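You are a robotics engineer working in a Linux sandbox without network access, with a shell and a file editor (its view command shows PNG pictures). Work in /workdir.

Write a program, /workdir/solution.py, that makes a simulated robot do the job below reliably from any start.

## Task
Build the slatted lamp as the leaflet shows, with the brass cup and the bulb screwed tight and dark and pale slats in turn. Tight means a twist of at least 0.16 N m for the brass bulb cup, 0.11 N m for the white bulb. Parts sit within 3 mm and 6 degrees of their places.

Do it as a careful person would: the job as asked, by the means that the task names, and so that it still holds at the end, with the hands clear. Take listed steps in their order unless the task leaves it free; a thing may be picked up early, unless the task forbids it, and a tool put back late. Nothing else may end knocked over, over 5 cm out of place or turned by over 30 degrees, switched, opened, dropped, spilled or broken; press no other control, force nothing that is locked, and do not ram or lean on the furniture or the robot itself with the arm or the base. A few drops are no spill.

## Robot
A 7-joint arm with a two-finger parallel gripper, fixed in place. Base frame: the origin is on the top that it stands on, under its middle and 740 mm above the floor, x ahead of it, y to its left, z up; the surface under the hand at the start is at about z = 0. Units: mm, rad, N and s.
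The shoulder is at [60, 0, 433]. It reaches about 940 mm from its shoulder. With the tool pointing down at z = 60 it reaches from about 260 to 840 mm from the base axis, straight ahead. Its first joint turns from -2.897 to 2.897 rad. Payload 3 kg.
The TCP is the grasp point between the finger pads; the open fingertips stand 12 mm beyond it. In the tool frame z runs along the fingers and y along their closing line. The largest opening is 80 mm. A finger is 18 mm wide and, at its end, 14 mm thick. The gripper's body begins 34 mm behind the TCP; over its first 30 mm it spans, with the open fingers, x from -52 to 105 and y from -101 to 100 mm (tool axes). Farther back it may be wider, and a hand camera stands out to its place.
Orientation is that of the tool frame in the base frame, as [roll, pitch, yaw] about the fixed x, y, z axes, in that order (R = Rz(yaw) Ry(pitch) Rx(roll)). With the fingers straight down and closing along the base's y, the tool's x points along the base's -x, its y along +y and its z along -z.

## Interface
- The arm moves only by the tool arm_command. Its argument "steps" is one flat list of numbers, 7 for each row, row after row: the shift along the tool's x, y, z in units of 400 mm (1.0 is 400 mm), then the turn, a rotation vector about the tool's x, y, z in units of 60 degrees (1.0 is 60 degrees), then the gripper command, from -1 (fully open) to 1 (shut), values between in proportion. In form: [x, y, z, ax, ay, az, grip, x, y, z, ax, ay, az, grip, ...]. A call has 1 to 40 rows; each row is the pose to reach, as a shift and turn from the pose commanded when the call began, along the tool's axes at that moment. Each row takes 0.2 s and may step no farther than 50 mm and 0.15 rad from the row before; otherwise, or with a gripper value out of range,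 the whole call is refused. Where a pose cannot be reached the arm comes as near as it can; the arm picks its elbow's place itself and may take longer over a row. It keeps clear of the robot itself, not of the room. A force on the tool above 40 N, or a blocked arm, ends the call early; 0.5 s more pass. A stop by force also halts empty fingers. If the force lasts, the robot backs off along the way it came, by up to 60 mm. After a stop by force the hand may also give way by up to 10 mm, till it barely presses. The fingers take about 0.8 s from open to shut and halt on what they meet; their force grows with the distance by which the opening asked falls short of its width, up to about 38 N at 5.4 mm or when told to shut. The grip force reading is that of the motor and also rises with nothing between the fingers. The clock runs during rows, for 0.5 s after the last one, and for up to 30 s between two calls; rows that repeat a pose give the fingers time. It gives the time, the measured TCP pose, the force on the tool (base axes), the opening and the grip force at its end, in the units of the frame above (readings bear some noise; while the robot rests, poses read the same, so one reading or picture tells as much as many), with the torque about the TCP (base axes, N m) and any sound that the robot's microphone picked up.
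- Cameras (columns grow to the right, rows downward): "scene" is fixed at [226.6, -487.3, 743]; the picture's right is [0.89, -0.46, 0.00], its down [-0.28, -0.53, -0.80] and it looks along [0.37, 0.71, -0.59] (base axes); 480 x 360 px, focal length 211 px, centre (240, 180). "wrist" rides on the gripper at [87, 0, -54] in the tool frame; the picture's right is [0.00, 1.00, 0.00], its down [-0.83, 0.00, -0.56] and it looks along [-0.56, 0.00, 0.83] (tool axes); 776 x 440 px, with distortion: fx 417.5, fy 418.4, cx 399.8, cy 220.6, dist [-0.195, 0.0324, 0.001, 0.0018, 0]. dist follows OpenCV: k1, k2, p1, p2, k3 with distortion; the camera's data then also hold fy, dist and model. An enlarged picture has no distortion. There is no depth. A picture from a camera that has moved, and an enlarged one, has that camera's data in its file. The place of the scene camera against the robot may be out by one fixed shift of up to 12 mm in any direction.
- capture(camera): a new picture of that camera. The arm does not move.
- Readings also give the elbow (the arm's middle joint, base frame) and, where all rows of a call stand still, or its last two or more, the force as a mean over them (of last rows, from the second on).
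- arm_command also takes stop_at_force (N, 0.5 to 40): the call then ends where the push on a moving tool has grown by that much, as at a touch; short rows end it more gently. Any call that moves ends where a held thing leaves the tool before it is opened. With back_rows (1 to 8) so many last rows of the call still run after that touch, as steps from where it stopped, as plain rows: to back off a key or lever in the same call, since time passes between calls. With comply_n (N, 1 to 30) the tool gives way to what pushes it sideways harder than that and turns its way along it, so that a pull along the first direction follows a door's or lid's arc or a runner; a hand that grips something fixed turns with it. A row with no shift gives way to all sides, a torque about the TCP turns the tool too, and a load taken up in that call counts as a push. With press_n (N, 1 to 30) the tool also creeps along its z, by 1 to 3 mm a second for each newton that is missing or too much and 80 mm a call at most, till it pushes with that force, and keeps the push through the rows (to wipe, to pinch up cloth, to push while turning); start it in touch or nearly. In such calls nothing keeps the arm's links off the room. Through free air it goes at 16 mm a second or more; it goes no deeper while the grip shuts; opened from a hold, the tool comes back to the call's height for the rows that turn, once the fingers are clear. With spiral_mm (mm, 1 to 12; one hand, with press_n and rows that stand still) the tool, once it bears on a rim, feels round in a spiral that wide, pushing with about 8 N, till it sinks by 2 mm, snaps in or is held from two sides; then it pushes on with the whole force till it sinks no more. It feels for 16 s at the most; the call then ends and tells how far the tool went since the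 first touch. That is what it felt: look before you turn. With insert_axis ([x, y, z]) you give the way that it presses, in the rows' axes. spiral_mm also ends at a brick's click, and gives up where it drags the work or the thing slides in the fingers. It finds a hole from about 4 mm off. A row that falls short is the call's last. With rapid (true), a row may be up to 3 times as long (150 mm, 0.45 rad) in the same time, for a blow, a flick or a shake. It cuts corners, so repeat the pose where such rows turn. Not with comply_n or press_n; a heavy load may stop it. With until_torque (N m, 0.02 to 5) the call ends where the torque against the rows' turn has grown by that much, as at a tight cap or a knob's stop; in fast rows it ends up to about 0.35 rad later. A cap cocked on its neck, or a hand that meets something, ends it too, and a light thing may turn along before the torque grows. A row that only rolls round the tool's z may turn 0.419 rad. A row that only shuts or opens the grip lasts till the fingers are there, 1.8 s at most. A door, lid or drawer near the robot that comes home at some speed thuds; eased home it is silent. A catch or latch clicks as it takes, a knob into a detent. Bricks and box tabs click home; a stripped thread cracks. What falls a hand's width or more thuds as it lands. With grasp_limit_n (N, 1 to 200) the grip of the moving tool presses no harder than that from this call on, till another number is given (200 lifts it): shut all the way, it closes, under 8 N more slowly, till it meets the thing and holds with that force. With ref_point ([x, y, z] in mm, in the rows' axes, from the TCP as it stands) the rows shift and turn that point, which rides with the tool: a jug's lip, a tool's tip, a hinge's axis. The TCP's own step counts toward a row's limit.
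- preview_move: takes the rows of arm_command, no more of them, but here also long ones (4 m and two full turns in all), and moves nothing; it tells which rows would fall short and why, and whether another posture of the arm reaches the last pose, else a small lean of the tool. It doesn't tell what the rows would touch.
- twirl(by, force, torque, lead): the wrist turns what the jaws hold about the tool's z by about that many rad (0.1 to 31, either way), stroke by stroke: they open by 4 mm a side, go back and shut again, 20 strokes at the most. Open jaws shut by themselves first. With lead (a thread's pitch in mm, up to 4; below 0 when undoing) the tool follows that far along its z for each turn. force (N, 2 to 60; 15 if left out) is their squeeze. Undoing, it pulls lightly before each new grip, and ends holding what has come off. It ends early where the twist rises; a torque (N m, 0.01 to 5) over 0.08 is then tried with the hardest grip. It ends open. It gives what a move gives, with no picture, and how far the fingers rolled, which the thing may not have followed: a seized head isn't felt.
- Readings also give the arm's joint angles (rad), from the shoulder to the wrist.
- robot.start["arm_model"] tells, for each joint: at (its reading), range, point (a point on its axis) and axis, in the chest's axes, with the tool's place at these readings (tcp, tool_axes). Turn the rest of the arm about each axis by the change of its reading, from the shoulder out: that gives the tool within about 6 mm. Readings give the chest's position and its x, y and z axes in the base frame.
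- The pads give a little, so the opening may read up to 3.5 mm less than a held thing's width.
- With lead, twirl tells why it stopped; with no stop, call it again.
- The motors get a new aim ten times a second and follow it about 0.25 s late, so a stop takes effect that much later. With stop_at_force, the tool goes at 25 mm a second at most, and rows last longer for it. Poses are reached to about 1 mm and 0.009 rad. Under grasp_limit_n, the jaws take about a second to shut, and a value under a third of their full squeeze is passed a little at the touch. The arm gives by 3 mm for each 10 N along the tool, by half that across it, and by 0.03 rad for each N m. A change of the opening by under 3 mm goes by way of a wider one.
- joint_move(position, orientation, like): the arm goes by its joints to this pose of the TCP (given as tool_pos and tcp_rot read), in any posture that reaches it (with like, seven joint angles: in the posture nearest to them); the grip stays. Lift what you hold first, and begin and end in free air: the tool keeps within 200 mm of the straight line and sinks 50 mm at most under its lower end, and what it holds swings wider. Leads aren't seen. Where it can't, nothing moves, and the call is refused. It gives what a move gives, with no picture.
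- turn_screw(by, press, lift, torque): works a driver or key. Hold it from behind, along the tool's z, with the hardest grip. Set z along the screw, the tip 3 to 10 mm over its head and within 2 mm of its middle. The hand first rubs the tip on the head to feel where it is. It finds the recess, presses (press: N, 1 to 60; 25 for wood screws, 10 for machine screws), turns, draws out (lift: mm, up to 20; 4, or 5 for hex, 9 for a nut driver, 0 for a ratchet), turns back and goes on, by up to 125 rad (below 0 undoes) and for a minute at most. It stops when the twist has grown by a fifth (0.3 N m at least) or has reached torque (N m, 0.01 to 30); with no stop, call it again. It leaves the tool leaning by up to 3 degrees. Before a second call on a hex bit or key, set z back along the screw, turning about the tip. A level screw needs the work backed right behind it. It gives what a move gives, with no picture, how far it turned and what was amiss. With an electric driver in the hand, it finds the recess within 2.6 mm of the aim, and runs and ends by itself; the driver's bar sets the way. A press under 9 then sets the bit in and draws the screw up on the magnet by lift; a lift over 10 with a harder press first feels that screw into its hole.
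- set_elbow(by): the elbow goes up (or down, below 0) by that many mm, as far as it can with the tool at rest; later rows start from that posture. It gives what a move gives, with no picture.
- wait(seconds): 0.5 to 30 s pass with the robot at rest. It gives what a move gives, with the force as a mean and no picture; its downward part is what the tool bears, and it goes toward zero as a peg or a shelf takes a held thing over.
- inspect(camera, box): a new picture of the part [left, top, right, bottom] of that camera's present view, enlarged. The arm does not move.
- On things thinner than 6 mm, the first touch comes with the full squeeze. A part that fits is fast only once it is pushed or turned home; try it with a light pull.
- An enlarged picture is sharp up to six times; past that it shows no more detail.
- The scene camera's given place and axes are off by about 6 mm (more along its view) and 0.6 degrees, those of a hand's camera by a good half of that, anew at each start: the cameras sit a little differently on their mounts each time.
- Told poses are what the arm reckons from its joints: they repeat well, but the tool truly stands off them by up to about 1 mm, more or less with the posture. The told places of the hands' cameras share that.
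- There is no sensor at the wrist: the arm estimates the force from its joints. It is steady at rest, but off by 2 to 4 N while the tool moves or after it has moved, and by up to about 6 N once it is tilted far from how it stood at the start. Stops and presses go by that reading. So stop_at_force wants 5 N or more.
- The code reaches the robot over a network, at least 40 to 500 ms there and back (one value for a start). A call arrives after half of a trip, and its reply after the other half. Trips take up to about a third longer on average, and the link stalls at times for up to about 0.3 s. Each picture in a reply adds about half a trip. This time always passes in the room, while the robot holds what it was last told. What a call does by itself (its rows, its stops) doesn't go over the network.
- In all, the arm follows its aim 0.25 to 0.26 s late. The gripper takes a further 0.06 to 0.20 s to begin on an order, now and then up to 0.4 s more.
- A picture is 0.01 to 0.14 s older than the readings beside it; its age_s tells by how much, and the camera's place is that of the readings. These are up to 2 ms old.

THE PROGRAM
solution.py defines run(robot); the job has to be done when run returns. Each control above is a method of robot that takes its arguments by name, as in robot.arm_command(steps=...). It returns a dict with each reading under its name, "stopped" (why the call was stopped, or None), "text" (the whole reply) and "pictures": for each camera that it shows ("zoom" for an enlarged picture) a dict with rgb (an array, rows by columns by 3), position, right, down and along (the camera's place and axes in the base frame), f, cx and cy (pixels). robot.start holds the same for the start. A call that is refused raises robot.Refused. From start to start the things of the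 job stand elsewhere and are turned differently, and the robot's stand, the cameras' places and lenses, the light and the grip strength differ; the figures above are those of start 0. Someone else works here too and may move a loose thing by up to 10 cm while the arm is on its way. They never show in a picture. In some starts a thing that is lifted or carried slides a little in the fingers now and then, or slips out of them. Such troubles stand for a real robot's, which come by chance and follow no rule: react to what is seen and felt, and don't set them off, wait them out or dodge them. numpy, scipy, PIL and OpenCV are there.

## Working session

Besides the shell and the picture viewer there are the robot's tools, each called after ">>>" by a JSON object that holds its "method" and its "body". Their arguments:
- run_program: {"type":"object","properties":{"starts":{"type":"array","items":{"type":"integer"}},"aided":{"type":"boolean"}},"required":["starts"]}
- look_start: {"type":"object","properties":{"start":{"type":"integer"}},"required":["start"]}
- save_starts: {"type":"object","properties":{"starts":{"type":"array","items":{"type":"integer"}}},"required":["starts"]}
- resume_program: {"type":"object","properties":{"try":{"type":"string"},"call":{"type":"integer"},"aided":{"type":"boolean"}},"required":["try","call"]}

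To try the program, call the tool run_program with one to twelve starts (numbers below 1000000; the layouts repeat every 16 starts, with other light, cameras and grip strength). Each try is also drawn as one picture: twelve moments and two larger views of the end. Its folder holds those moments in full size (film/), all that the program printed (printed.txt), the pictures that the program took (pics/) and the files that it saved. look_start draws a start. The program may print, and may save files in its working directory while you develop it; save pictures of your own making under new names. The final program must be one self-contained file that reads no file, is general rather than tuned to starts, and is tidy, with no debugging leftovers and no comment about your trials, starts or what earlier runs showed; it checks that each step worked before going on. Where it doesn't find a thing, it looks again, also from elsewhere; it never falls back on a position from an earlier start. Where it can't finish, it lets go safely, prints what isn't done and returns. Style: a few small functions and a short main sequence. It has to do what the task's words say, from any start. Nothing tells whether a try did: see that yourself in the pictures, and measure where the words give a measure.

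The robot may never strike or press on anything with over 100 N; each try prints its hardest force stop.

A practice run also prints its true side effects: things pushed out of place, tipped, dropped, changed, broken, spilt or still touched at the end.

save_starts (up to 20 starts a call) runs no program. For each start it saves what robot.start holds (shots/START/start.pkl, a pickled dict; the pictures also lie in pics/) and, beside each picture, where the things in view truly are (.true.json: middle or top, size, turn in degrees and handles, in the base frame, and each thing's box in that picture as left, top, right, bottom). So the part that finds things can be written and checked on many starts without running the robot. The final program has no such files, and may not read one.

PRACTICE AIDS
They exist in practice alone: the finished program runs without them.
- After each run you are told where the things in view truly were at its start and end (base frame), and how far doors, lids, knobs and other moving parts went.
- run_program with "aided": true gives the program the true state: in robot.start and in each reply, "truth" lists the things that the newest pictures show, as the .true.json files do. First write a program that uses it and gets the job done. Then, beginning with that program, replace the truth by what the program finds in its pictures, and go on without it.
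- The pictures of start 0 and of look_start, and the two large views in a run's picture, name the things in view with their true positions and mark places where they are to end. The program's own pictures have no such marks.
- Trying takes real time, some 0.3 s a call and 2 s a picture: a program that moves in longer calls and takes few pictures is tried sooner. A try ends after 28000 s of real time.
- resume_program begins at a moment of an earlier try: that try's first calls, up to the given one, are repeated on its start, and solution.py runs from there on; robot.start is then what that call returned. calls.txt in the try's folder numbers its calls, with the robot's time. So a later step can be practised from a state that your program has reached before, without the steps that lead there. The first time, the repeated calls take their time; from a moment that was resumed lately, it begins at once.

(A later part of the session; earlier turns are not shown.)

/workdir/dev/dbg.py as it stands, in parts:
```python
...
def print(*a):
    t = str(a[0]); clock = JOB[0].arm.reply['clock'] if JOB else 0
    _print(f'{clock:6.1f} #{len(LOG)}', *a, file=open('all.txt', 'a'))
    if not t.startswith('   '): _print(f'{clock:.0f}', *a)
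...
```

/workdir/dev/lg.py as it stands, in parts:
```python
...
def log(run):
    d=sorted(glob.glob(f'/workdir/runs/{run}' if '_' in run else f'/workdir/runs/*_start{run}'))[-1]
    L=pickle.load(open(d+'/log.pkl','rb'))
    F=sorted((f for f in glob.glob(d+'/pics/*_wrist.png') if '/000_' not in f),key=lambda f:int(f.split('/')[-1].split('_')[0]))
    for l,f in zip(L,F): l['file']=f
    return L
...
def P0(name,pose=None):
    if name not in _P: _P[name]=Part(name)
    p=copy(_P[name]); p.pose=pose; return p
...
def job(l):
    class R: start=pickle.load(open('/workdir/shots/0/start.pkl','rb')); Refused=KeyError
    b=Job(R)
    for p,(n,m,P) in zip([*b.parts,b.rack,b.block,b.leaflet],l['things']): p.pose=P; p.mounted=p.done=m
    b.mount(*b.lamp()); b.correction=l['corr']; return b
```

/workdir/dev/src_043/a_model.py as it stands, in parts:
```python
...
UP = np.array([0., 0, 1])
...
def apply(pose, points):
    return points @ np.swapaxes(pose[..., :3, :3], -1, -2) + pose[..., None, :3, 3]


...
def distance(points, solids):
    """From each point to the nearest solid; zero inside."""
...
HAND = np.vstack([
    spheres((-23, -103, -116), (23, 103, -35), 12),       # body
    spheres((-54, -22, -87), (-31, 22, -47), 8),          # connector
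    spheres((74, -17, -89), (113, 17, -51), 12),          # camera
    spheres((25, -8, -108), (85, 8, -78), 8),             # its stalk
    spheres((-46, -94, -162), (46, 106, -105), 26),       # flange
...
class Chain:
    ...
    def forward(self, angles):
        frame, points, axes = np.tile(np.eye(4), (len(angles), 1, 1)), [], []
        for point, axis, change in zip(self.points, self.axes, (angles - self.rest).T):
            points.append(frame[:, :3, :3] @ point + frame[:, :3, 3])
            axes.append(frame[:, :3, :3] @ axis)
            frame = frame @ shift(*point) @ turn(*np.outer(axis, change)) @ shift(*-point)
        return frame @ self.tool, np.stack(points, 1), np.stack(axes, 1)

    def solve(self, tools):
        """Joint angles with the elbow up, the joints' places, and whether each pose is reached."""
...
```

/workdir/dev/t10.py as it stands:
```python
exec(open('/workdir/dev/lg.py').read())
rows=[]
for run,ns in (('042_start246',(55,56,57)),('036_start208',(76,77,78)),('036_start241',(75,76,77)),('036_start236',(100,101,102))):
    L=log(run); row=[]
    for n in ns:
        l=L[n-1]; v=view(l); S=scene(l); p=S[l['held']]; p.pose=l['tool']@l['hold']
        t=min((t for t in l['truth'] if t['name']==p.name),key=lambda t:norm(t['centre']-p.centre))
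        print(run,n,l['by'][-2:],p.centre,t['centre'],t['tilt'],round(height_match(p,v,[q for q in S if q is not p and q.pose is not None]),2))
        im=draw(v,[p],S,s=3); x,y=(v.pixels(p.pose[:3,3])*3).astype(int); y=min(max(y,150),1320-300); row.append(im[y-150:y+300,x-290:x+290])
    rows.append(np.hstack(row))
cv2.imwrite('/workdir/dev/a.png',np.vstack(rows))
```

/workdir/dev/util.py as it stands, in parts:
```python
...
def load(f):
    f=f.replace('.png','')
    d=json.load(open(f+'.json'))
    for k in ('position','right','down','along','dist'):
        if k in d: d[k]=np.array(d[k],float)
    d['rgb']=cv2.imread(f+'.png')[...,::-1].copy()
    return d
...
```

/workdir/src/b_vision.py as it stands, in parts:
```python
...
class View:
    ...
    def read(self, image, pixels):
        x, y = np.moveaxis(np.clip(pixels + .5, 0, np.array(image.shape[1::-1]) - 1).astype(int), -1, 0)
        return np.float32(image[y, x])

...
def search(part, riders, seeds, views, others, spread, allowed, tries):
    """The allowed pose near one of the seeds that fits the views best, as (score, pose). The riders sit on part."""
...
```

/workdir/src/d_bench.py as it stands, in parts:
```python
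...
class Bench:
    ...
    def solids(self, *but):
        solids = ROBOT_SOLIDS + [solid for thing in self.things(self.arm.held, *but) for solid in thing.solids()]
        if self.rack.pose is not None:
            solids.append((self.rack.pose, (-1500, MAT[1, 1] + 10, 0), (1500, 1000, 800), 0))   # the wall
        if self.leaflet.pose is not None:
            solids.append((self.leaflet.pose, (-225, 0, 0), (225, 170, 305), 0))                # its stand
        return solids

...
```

View /workdir/dev/a.png

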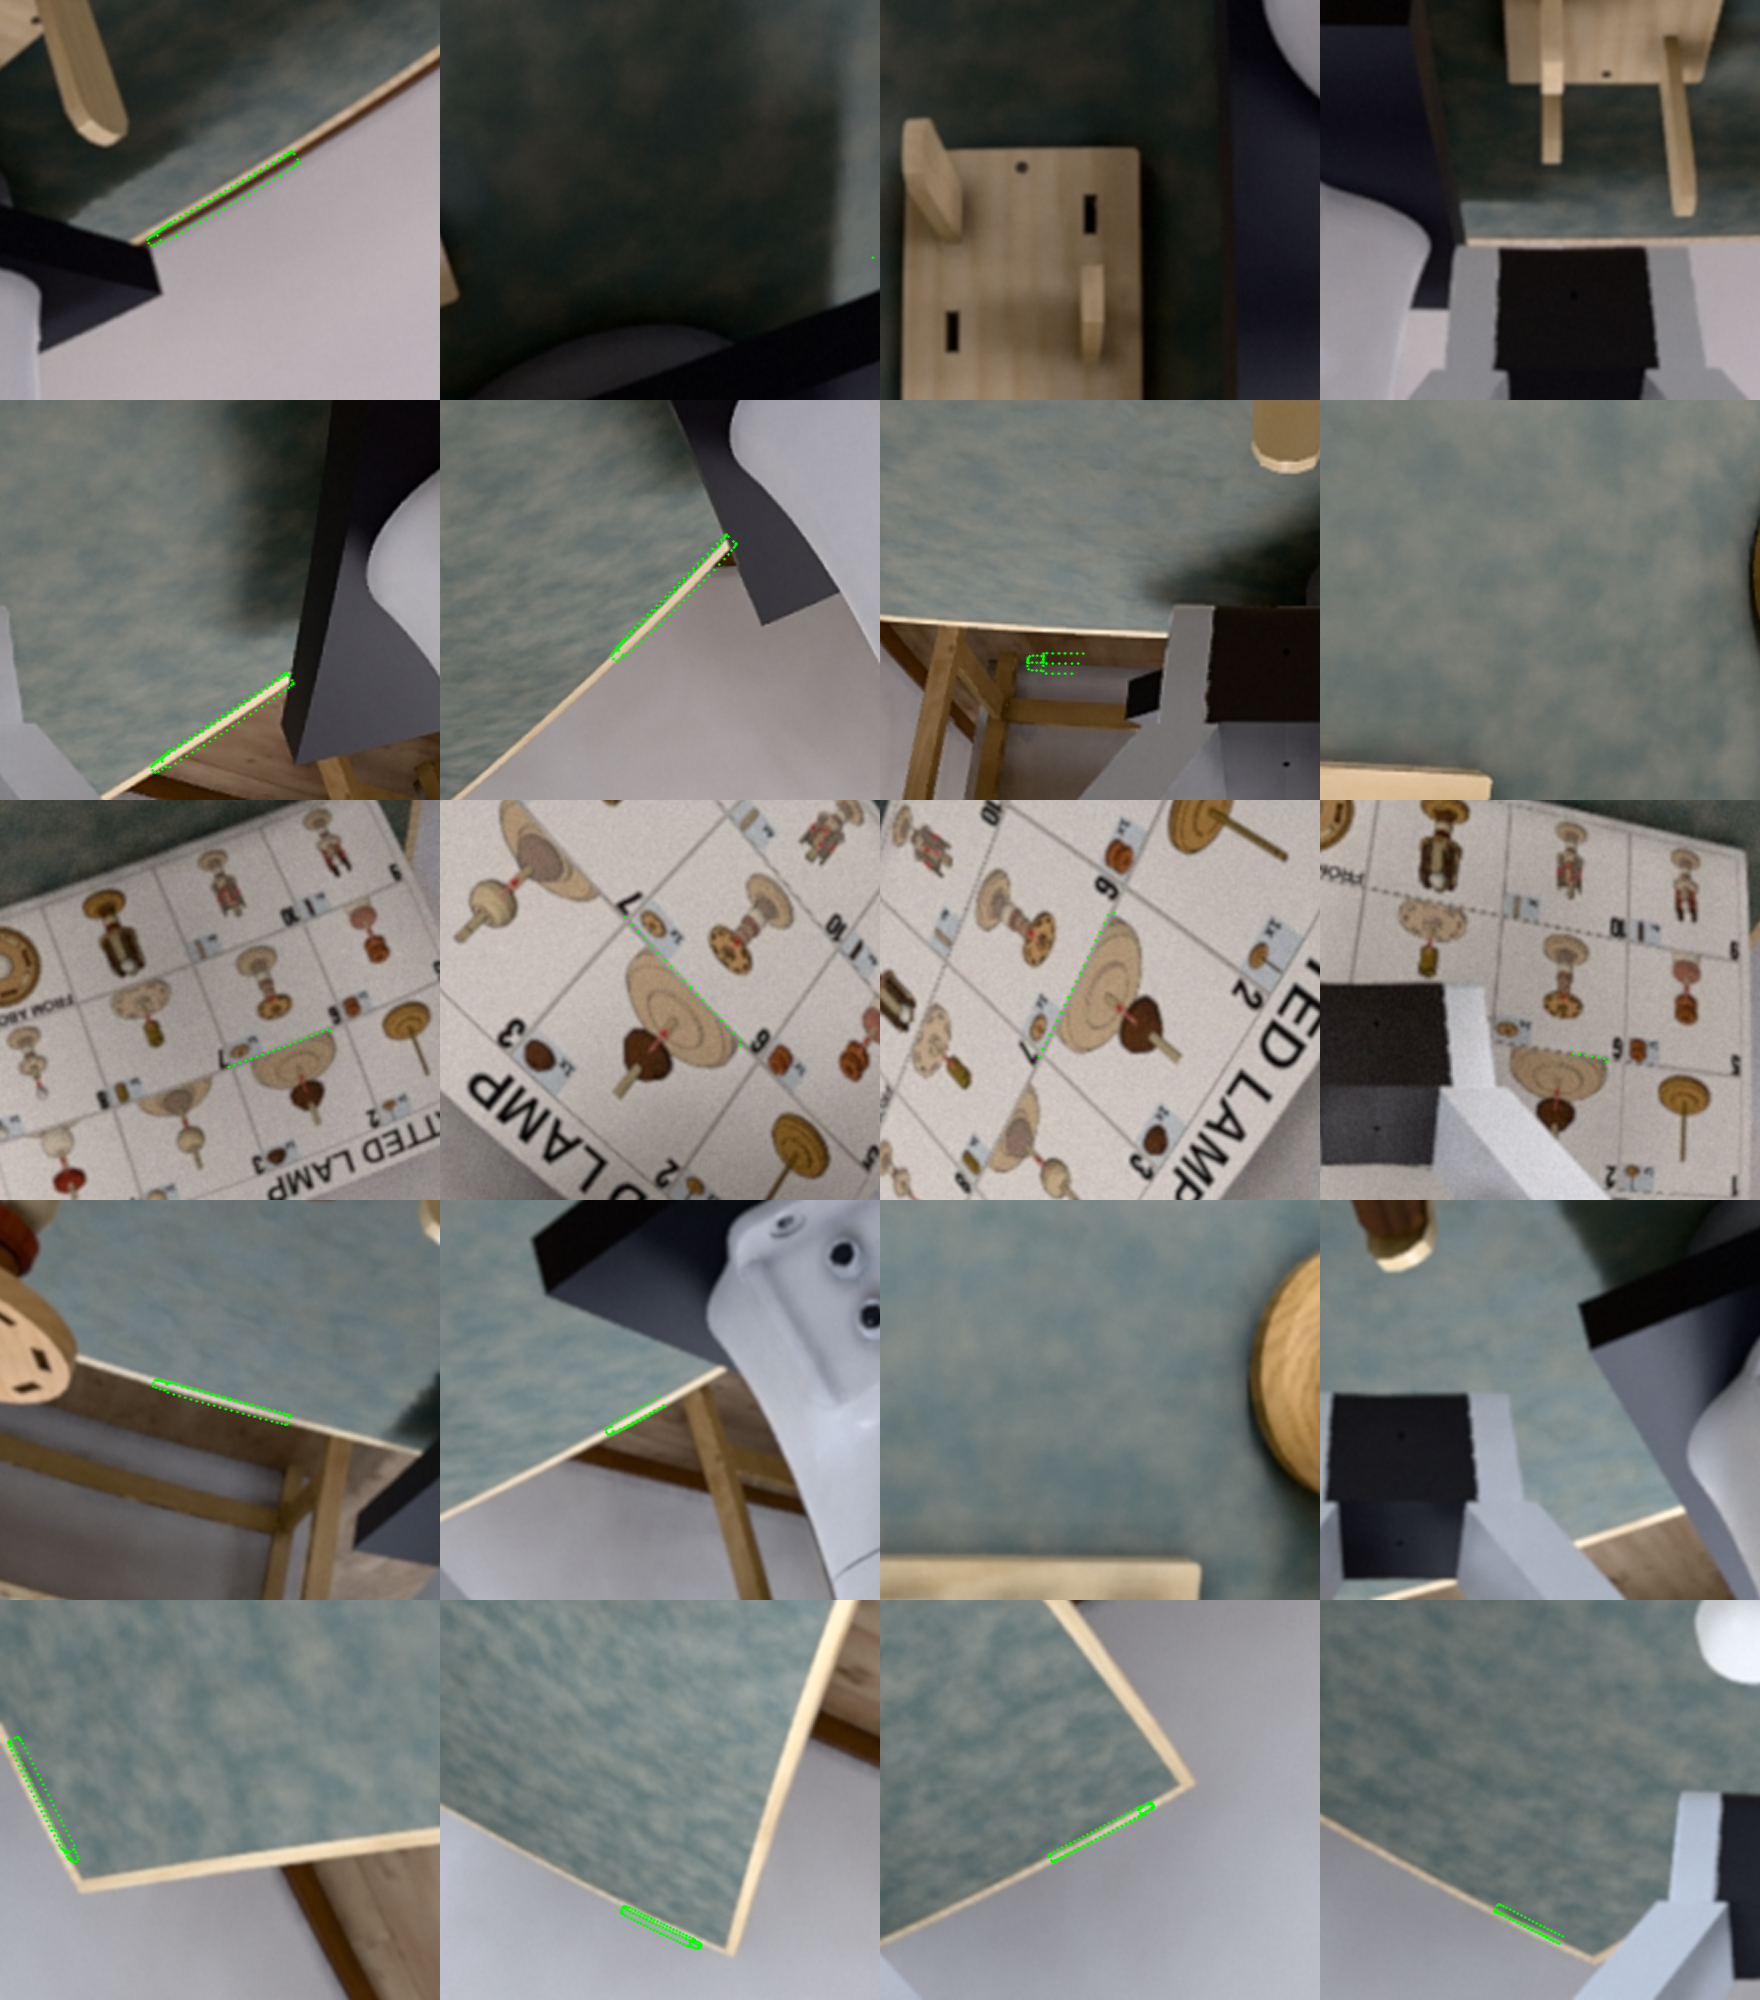

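```bash
cd /workdir && sed -i 's/(76,77,78)/(77,78,79)/; s/(75,76,77)/(76,77,78)/; s/(100,101,102)/(101,102,103)/; s/        l=L\[n-1\]; v=/        l=L[n-1]\n        if l["held"] is None: row.append(np.zeros((450,580,3),np.uint8)); continue\n        v=/' dev/t10.py && python3 dev/t10.py; for a in "036_start208 7[7-9]" "036_start241 7[6-8]" "036_start236 10[1-3]"; do set -- $a; grep " #$2 " runs/$1/all.txt | cut -c1-170; done
```

```text
042_start246 55 ['step', 'insert'] [408.21 333.19 363.2 ] [406.0, 332.0, 363.0] 0 0.41
042_start246 56 ['step', 'insert'] [409.64 332.25 231.48] [410.0, 332.0, 231.0] 1 1.0
042_start246 57 ['insert', 'lower'] [408.73 333.13 231.28] [407.0, 331.0, 232.0] 1 0.07
036_start208 77 ['step', 'insert'] [310.48 316.32 360.99] [311.0, 316.0, 361.0] 1 0.6
036_start208 78 ['step', 'insert'] [312.17 314.21 232.69] [313.0, 315.0, 229.0] 0 0.3
036_start241 77 ['step', 'insert'] [ 84.64 430.22 362.58] [86.0, 431.0, 362.0] 0 0.62
036_start241 78 ['step', 'insert'] [ 85.41 431.11 232.46] [84.0, 431.0, 237.0] 1 0.74
036_start236 101 ['step', 'insert'] [504.69 -59.96 362.78] [506.0, -59.0, 362.0] 0 0.98
036_start236 102 ['step', 'insert'] [505.58 -58.42 232.2 ] [507.0, -58.0, 232.0] 0 0.94
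 851.8 #77    lamp 0.94 [-0.4 -0.4]
 851.8 #77    base 0.96 [ 0.  -0.1  0. ]
 851.8 #77    hand walnut slat [0.91, 0.61, -0.03, 0.07, -0.05, 0.57] [-0.3  0.8 -0.6] [-0.2 -0.1  0. ]
 853.9 #78    lamp 0.97 [0.4 0. ]
 853.9 #78    base 0.97 [-0.1  0.2  0. ]
 853.9 #78 slid walnut slat [0.52, 0.67, 0.67, 0.19, 0.03, 0.19] [ 0.4  0.7 -4.7] [0.2 0.1 0. ]
 857.5 #78    stop stopped in row 1: touch; the commanded pose now lies on the row's line None False [312.9, 316.2, 258.8] tilt 0 [-0.3, -0.2, 1.2] 
 857.5 #78    lower (0, 0) -0.2 [-0.3, -0.2, 1.2]
 859.9 #79    lamp 0.96 [-0.1  0.2]
 859.9 #79    seat walnut slat 0.96 [-0.4 -0.3 -0.6]
 821.1 #76    look maple slat 0.89 [ 0.4 -1.4 -0. ]
 827.0 #76    pick maple slat True reach 251 tilt 8 w 7.6 42.2 q [-1.1 -0.7  2.2  2.9  1.6  0.5 -2. ]
 836.2 #77    lamp 0.9 [-0.2 -0.1]
 836.2 #77    base 0.88 [0. 0. 0.]
 836.2 #77 slid maple slat [0.62, 0.69, 0.56, 0.25, 0.54, 0.27] [ 2.2 -0.2 -5.3] [ 0.5 -0.4  0. ]
 838.9 #78    lamp 0.88 [0.6 0.1]
 838.9 #78    base 0.91 [0. 0. 0.]
 838.9 #78    hand maple slat [0.87, 0.69, 0.4, 0.69, 0.69, 0.64] [-0.4  0.7  0.3] [-0.1  0.1 -0. ]
 845.3 #78    lower (0, 0) -1.7 [1.0, -1.0, 2.3]
 943.1 #101    lamp 0.91 [-0.6  0.1]
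 943.1 #101    base 0.9 [-0. -0.  0.]
 943.1 #101    hand maple slat [0.98, 0.66, 0.7, 0.7, 0.04, 0.63] [0.1 0.3 0. ] [ 0. -0. -0.]
 945.0 #102    lamp 0.91 [-0.  0.]
 945.0 #102    base 0.9 [-0.1 -0.   0. ]
 945.0 #102 slid maple slat [0.63, 0.69, 0.62, 0.59, 0.04, 0.28] [ 0.8  0.3 -6.3] [ 0.3 -0.3  0. ]
 948.3 #102    lower (0, 0) -2.1 [0.3, 0.6, 0.5]
 950.2 #103    lamp 0.91 [0.3 0.2]
 950.2 #103    seat maple slat 0.99 [ 0.  -0.3  0.4]
 951.8 #103 The lamp is built.
```

View /workdir/dev/a.png

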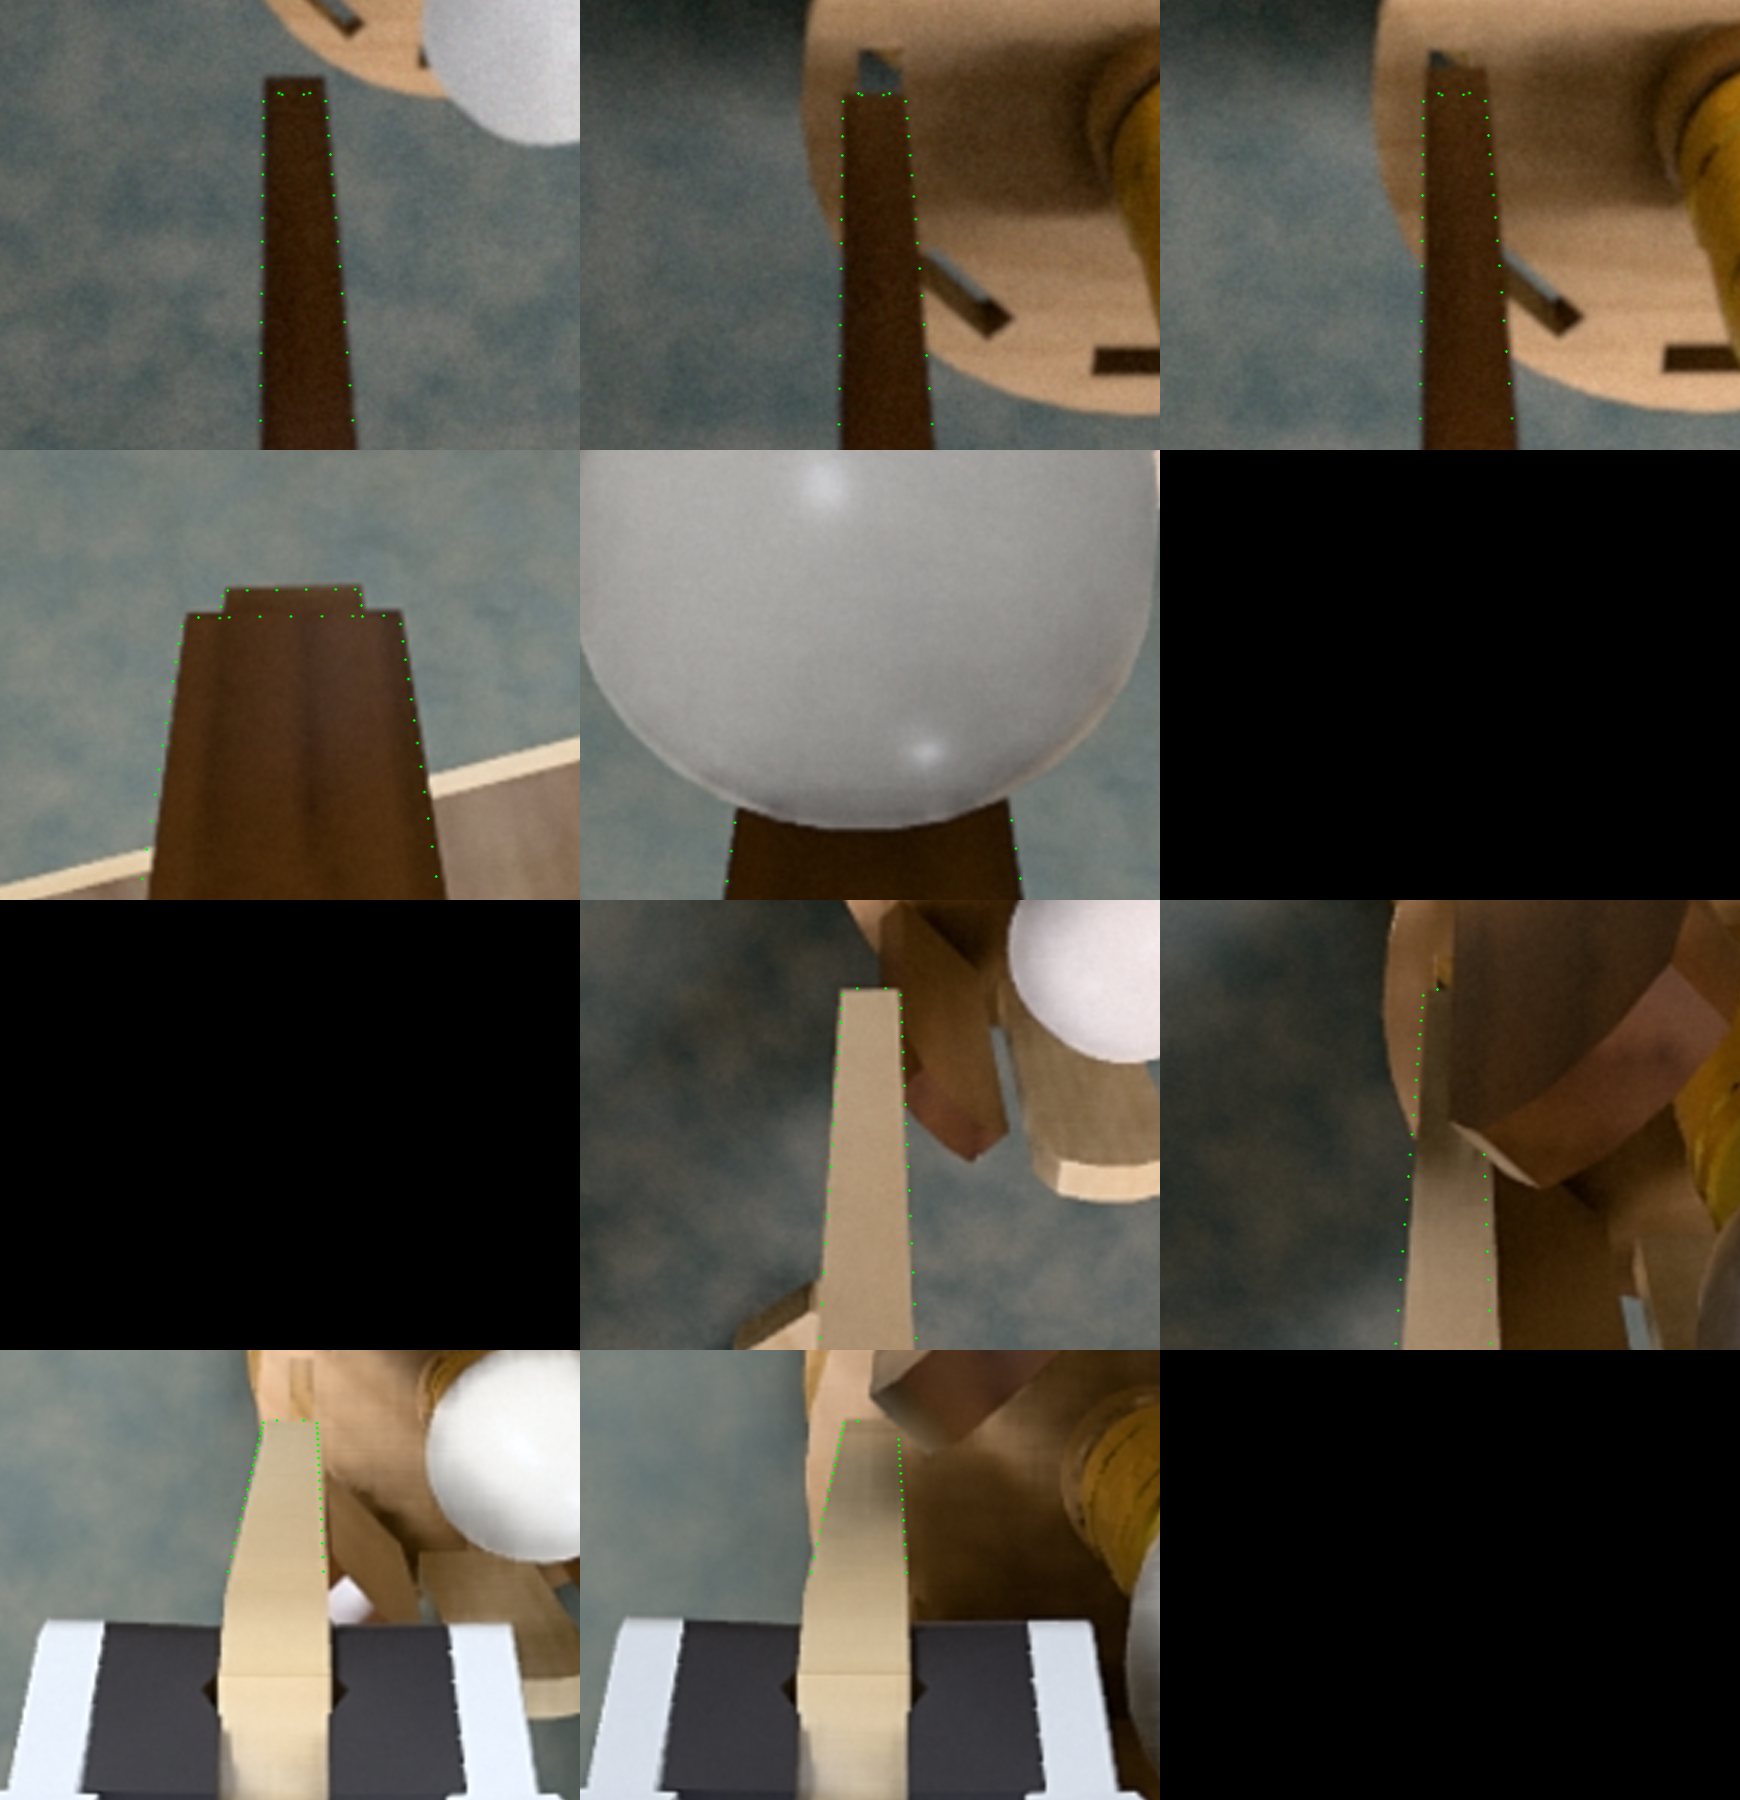

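```bash
cd /workdir && cat /tmp/s2.txt | grep -v "^ok" ; grep -c "^ok" /tmp/s2.txt; cat > /tmp/sl.py <<'E'
exec(open('/workdir/dev/lg.py').read())
n=0;R=0
for d in sorted(glob.glob('/workdir/runs/03[0-9]*/log.pkl')+glob.glob('/workdir/runs/04*/log.pkl')):
    L=pickle.load(open(d,'rb')); first=None; R+=1
    for i,l in enumerate(L):
        if l.get('held') is None or not l.get('truth'): first=None; continue
        if first is None: first=l['hold']; n+=1; seen=0
        name=l['things'][l['held']][0]; p=P0(name,l['tool']@first); c=apply(p.pose,UP[None]*p.height/2)[0]
        T=[t for t in l['truth'] if t['name'].split()[-1]==p.kind]
        if not T: continue
        t=min(T,key=lambda t:norm(t['centre']-c)); e=t['centre']-c
        if abs(e[2])>2.5 and norm(e)<40 and abs(e[2]-seen)>2: print(d[14:26],i,name,l['by'][-1],e,t['tilt']); seen=e[2]
print(n,R)
E
python3 /tmp/sl.py
```

```text
0
030_start200 11 oak foot put_down [-0.19 -0.31 -2.82] 0
030_start204 10 oak foot pick [ 2.6   0.29 -6.02] 0
030_start204 39 oak foot pick [-0.16 -1.67 -9.99] 0
030_start204 45 oak foot pick [ 0.53 -0.75 -6.68] 1
030_start204 51 oak foot pick [ 0.88 -1.18 -6.92] 0
030_start204 57 oak foot pick [ 0.32 -1.18 -7.79] 0
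030_start204 63 oak foot pick [ 0.11 -1.72 -6.29] 0
030_start204 69 oak foot pick [ 1.51  0.02 -7.9 ] 0
030_start206 65 walnut slat lower [-1.68  0.41  2.53] 1
030_start206 107 maple slat lower [-0.82  0.37  2.69] 0
030_start206 122 maple slat lower [-0.6   0.83  4.99] 0
031_start208 59 walnut slat insert [ -0.45   0.25 -16.86] 1
031_start208 60 walnut slat insert [ -0.8   -2.13 -13.91] 9
031_start208 61 walnut slat lower [-0.64  2.37 -8.87] 15
031_start212 72 walnut slat lower [-2.57  2.55  3.63] 3
031_start212 77 walnut slat lower [-4.63  5.06  6.64] 6
031_start213 40 birch hub insert [ 0.23 -0.53 -3.06] 1
035_start212 14 walnut cone insert [-0.08  1.27 -2.71] 2
036_start208 77 walnut slat insert [ 0.15  0.4  -4.28] 0
646 52
```

```bash
cd /workdir && grep -h "stop " runs/042_start248/all.txt | grep -v "touch\|None" | head -4 | cut -c1-260; grep -H "stop " runs/036*/all.txt runs/042*/all.txt | grep -v "touch\|stop None\|start248\|left\|leaves" | cut -c1-270; cat runs/043_start257/calls.txt | awk '{if (NR>1 && $2-p>6) print; p=$2}' | tr '\n' ';'; cat /tmp/s2.txt | grep -v "^ok" ; grep -c "^ok" /tmp/s2.txt
```

```text
runs/036_start230/all.txt: 626.3 #57    stop stopped in row 1: the arm was blocked (arm near the robot's body); the None False [305.6, 16.9, 155.1] tilt 16 [1.3, -1.7, 0.1] 
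runs/036_start234/all.txt: 311.4 #32    stop stopped in row 2: the arm was blocked (forearm on something outside);  None False [119.5, 436.0, 31.0] tilt 0 [-0.1, -1.5, -0.7] 
runs/036_start240/all.txt: 259.7 #32    stop stopped in row 1: the force on the tool passed its limit at 44 N (the  None False [337.7, 274.9, 214.6] tilt 24 [0.5, 0.7, 2.0] 
runs/036_start240/all.txt: 266.0 #33    stop stopped in row 1: the force on the tool passed its limit at 40 N (the  None False [335.3, 275.1, 214.5] tilt 26 [1.4, 0.9, 0.0] 
runs/036_start243/all.txt: 107.9 #14    stop stopped in row 2: the arm was blocked; the commanded pose is now the m None False [469.6, 113.1, 32.0] tilt 0 [-0.9, 0.5, 0.3] 
runs/042_start247/all.txt: 392.7 #43    stop stopped in row 3: it sank and bears again, or is held from two sides;  None False [498.2, -275.8, 175.2] tilt 0 [1.0, -0.5, -0.4] 
runs/042_start247/all.txt:1042.0 #91    stop stopped in row 2: the force on the tool passed its limit at 40 N (the  None False [-4.6, -514.2, 14.2] tilt 12 [1.6, 0.9, 0.3] 
runs/042_start250/all.txt:1210.1 #116 stop stopped in row 12: the arm was blocked (forearm on something outside); None False [230.2, 325.6, 79.1] tilt 16 [-0.9, -0.3, -1.9] [1.316, 0.485, -0.171, 2.571, -0.054, 0.36, -0.257]
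runs/042_start250/all.txt:1226.0 #116 stop stopped in row 5: the arm was blocked (forearm on something outside);  None False [228.6, 325.2, 79.1] tilt 16 [0.7, -0.3, -1.1] [1.3, 0.482, -0.157, 2.574, -0.066, 0.36, -0.236]
runs/042_start250/all.txt:1242.5 #116 stop stopped in row 5: the arm was blocked (forearm on something outside);  None False [229.9, 324.7, 77.4] tilt 16 [0.8, 1.3, 0.4] [1.283, 0.487, -0.147, 2.569, -0.086, 0.36, -0.225]
runs/042_start250/all.txt:1260.2 #116 stop stopped in row 5: the arm was blocked; the commanded pose is now the m None False [228.9, 324.3, 74.9] tilt 17 [1.1, 0.9, 0.0] [1.272, 0.494, -0.138, 2.567, -0.113, 0.358, -0.204]
36 69.4 s preview_move;49 102.3 s arm_command;70 139.2 s arm_command;92 178.9 s arm_command;112 210.4 s arm_command;150 275.9 s arm_command;172 370.3 s twirl;173 394.9 s twirl;200 500.9 s twirl;201 526.2 s twirl;334 738.4 s arm_command;0
```

View /workdir/runs/043_start257/film.png

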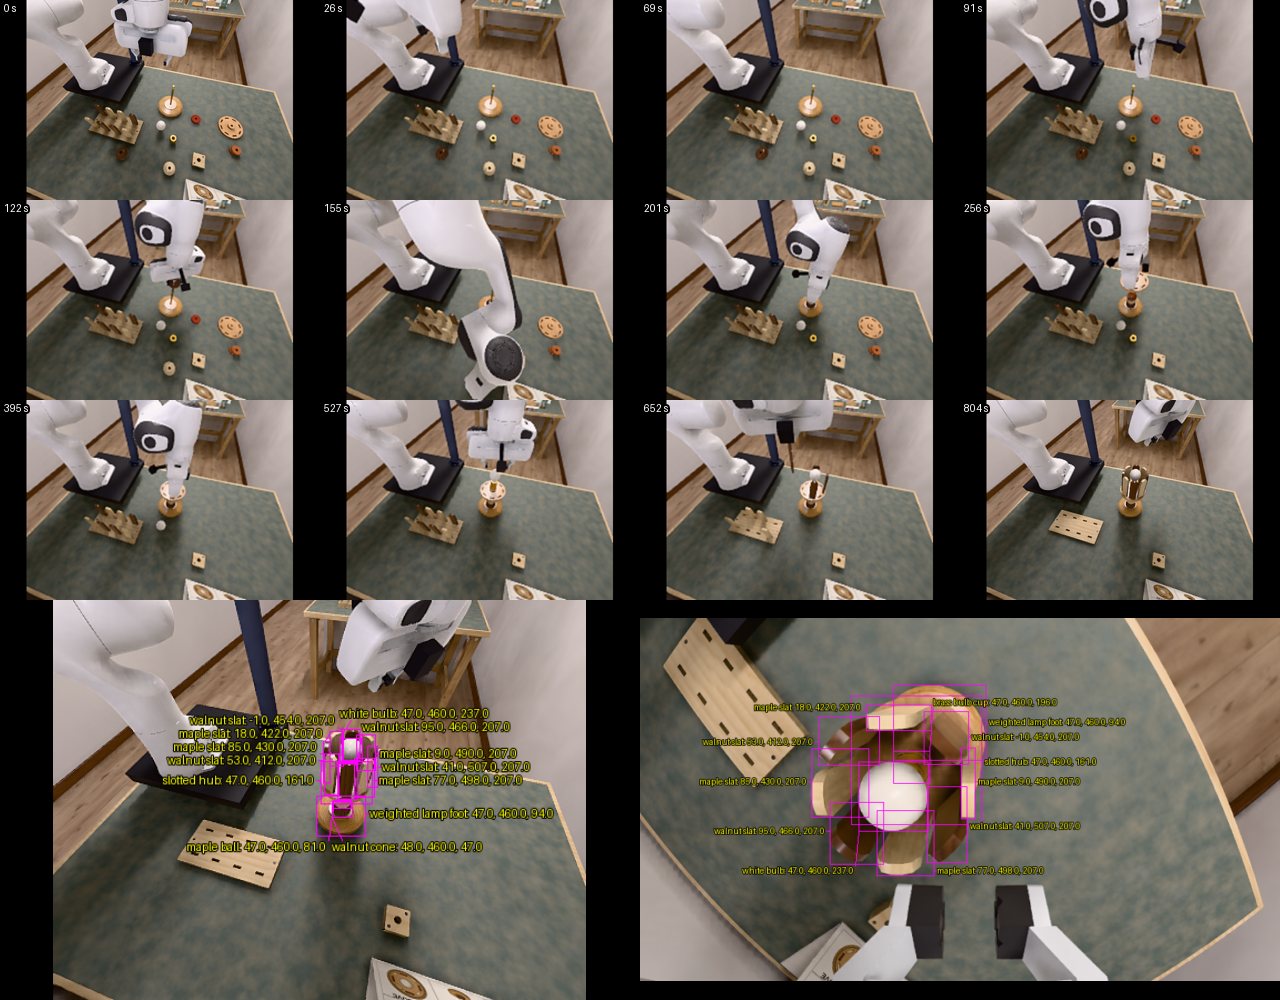

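```bash
cd /workdir && grep -h "stop stopped" runs/042_start248/all.txt | cut -c1-260 | sed -n '1,200p' | grep -v touch | head -5; cat > /tmp/fa.py <<'E'
exec(open('/workdir/dev/lg.py').read())
import ast
for d in sorted(glob.glob('/workdir/runs/0[34]*/all.txt')):
    lines=[l for l in open(d) if 'blocked' in l and 'body' not in l]
    if not lines: continue
    try: L=pickle.load(open(d.replace('all.txt','log.pkl'),'rb'))
    except: continue
    for line in lines[:3]:
        n=int(re.search(r'#(\d+)',line)[1]); A=[ast.literal_eval(a) for a in re.findall(r'\[[-\d., e]*\]',line)]
        if n>len(L) or 'things' not in L[n-1]: continue
        b=job(L[n-1]); ch=b.arm.chain
        if len(A[-1])==7: q=np.array([A[-1]])
        else:
            T=L[n-1]['tool'].copy(); T[:3,3]=A[0]; q=ch.solve(T[None])[0]
        T,J,X=ch.forward(q); S=b.solids()[4:]
        f=J[0,4]+np.linspace(0,.6,4)[:,None]*(J[0,3]-J[0,4])
        print(d[14:26],n,re.search(r'blocked[^;]*',line)[0],len(A[-1]),q[0],(T[0,:3,3]-A[0]).round(),'\n     mid',distance(f,S).round(),'+',distance(f+80*X[0,5],S).round(),'-',distance(f-80*X[0,5],S).round(), 'hand',(distance(apply(T[0],HAND[:,:3]),S)-HAND[:,3]).min().round())
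print(J[0]-J[0,4],X[0],T[0])
E
python3 /tmp/fa.py;  cat /tmp/a.txt /tmp/b.txt | grep -v "^ok"
```

```text
1133.2 #124 stop stopped in row 13: the arm was blocked (forearm on something outside); None False [599.1, -58.6, 131.2] tilt 32 [-2.0, 0.1, -1.9] [0.106, 0.581, -0.115, 2.126, -0.892, 0.661, -0.775]
1139.1 #124 stop stopped in row 6: the arm was blocked (forearm on something outside);  None False [602.1, -57.8, 132.0] tilt 32 [-2.6, -0.1, -2.1] [0.106, 0.583, -0.115, 2.122, -0.899, 0.656, -0.771]
1145.0 #124 stop stopped in row 6: the arm was blocked (forearm on something outside);  None False [600.3, -58.4, 131.3] tilt 32 [-2.2, -0.9, -0.3] [0.103, 0.579, -0.113, 2.128, -0.895, 0.651, -0.77]
1150.7 #124 stop stopped in row 6: the arm was blocked (forearm on something outside);  None False [599.5, -58.8, 131.2] tilt 32 [-1.7, 0.1, 0.5] [0.101, 0.579, -0.112, 2.128, -0.899, 0.656, -0.773]
1156.3 #124 stop stopped in row 6: the arm was blocked (forearm on something outside);  None False [599.7, -58.3, 131.3] tilt 32 [-2.2, -1.6, -2.1] [0.101, 0.579, -0.112, 2.126, -0.901, 0.658, -0.768]
031_start213 22 blocked (forearm on something outside) 3 [-0.75  0.7   0.    2.78 -0.   -0.34  0.29] [0. 0. 0.] 
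     mid [190. 238. 280. 335.] + [206. 227. 271. 328.] - [147. 210. 280. 354.] hand 25.0
036_start234 32 blocked (forearm on something outside) 3 [ 1.44  0.7  -0.01  2.43 -0.01  0.01 -2.59] [-0.  0.  0.] 
     mid [ 79. 143. 217. 293.] + [ 52. 130. 208. 287.] - [135. 191. 251. 319.] hand 16.0
036_start243 14 blocked 3 [ 0.28  0.69 -0.01  2.48 -0.01 -0.02 -1.64] [0. 0. 0.] 
     mid [167. 205. 261. 326.] + [ 95. 151. 221. 296.] - [141. 206. 278. 353.] hand 37.0
042_start248 124 blocked (forearm on something outside) 7 [ 0.11  0.58 -0.12  2.13 -0.89  0.66 -0.78] [ 0. -0. -0.] 
     mid [116. 144. 191. 252.] + [ 49.  96. 158. 227.] - [193. 207. 242. 291.] hand 29.0
042_start248 124 blocked (forearm on something outside) 7 [ 0.11  0.58 -0.12  2.12 -0.9   0.66 -0.77] [-0. -0. -1.] 
     mid [116. 144. 191. 251.] + [ 49.  96. 158. 226.] - [194. 208. 243. 291.] hand 31.0
042_start248 124 blocked (forearm on something outside) 7 [ 0.1   0.58 -0.11  2.13 -0.9   0.65 -0.77] [-0.  1. -0.] 
     mid [116. 144. 192. 252.] + [ 49.  96. 159. 228.] - [193. 207. 243. 291.] hand 29.0
042_start250 116 blocked (forearm on something outside) 7 [ 1.32  0.48 -0.17  2.57 -0.05  0.36 -0.26] [ 0. -0. -0.] 
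     mid [121. 157. 217. 285.] + [ 47. 110. 180. 254.] - [199. 223. 269. 326.] hand 24.0
042_start250 116 blocked (forearm on something outside) 7 [ 1.3   0.48 -0.16  2.57 -0.07  0.36 -0.24] [ 0. -1. -0.] 
     mid [121. 158. 218. 286.] + [ 47. 112. 182. 255.] - [200. 224. 269. 327.] hand 23.0
042_start250 116 blocked (forearm on something outside) 7 [ 1.28  0.49 -0.15  2.57 -0.09  0.36 -0.23] [0. 0. 0.] 
     mid [123. 159. 217. 286.] + [ 48. 111. 181. 255.] - [202. 225. 270. 327.] hand 24.0
[[-144.89 -303.69  133.04]
 [-144.89 -303.69  133.04]
 [-102.94 -161.84  412.36]
 [ -70.89  -96.15  374.17]
 [   0.      0.      0.  ]
 [  -0.      0.      0.  ]
 [  27.22   49.35 -126.59]] [[ 0.    0.    1.  ]
 [-0.96  0.28  0.  ]
 [ 0.13  0.45  0.88]
 [-0.91  0.41 -0.07]
 [ 0.1   0.05 -0.99]
 [-0.94  0.33 -0.08]
 [-0.02 -0.28 -0.96]] [[ -0.11  -0.99  -0.02 230.22]
 [ -0.95   0.12  -0.28 324.88]
 [  0.28  -0.01  -0.96  77.44]
 [  0.     0.     0.     1.  ]]
MISS 042_start246:71 walnut slat 4 7s 0 err 57.0  [([402.0, 38.0, 20.0], 90)] [0.001, 0.05]
MISS 042_start250:78 maple slat 4 3s 0 err 347.0  [([205.0, 201.0, 62.0], 0)] [0.0, 0.056]
MISS 042_start251:114 maple slat 4 4s 0 err 376.7  [([350.0, -152.0, 62.0], 0)] [0.0, 0.001]
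MISS 042_start251:148 maple slat 4 4s 0 err 355.4  [([350.0, -152.0, 62.0], 0)] [0.0, 0.002]
MISS 042_start252:122 maple slat 4 1s 0 err 690.7  [([750.0, 255.0, 62.0], 0)] [0.0, 0.0]
MISS 042_start253:66 walnut slat 4 5s 0 err 131.7  [([371.0, -347.0, 176.0], 90)] [0.003, 0.05]
MISS 042_start253:79 walnut slat 4 6s 0 err 131.7  [([371.0, -347.0, 176.0], 90)] [0.002, 0.008]
MISS 042_start246:88 walnut slat 8 12s 0 err 57.0  [([402.0, 38.0, 20.0], 90)] [0.0, 0.007]
MISS 042_start249:91 walnut slat 4 3s 0 err 37.5  [([593.0, 327.0, 20.0], 90)] [0.001, 0.0]
MISS 042_start251:118 maple slat 9 10s 0 err 376.7  [([350.0, -152.0, 62.0], 0)] [0.0, 0.027]
MISS 042_start251:131 maple slat 4 4s 0 err 367.0  [([350.0, -152.0, 62.0], 0)] [0.0, 0.001]
```

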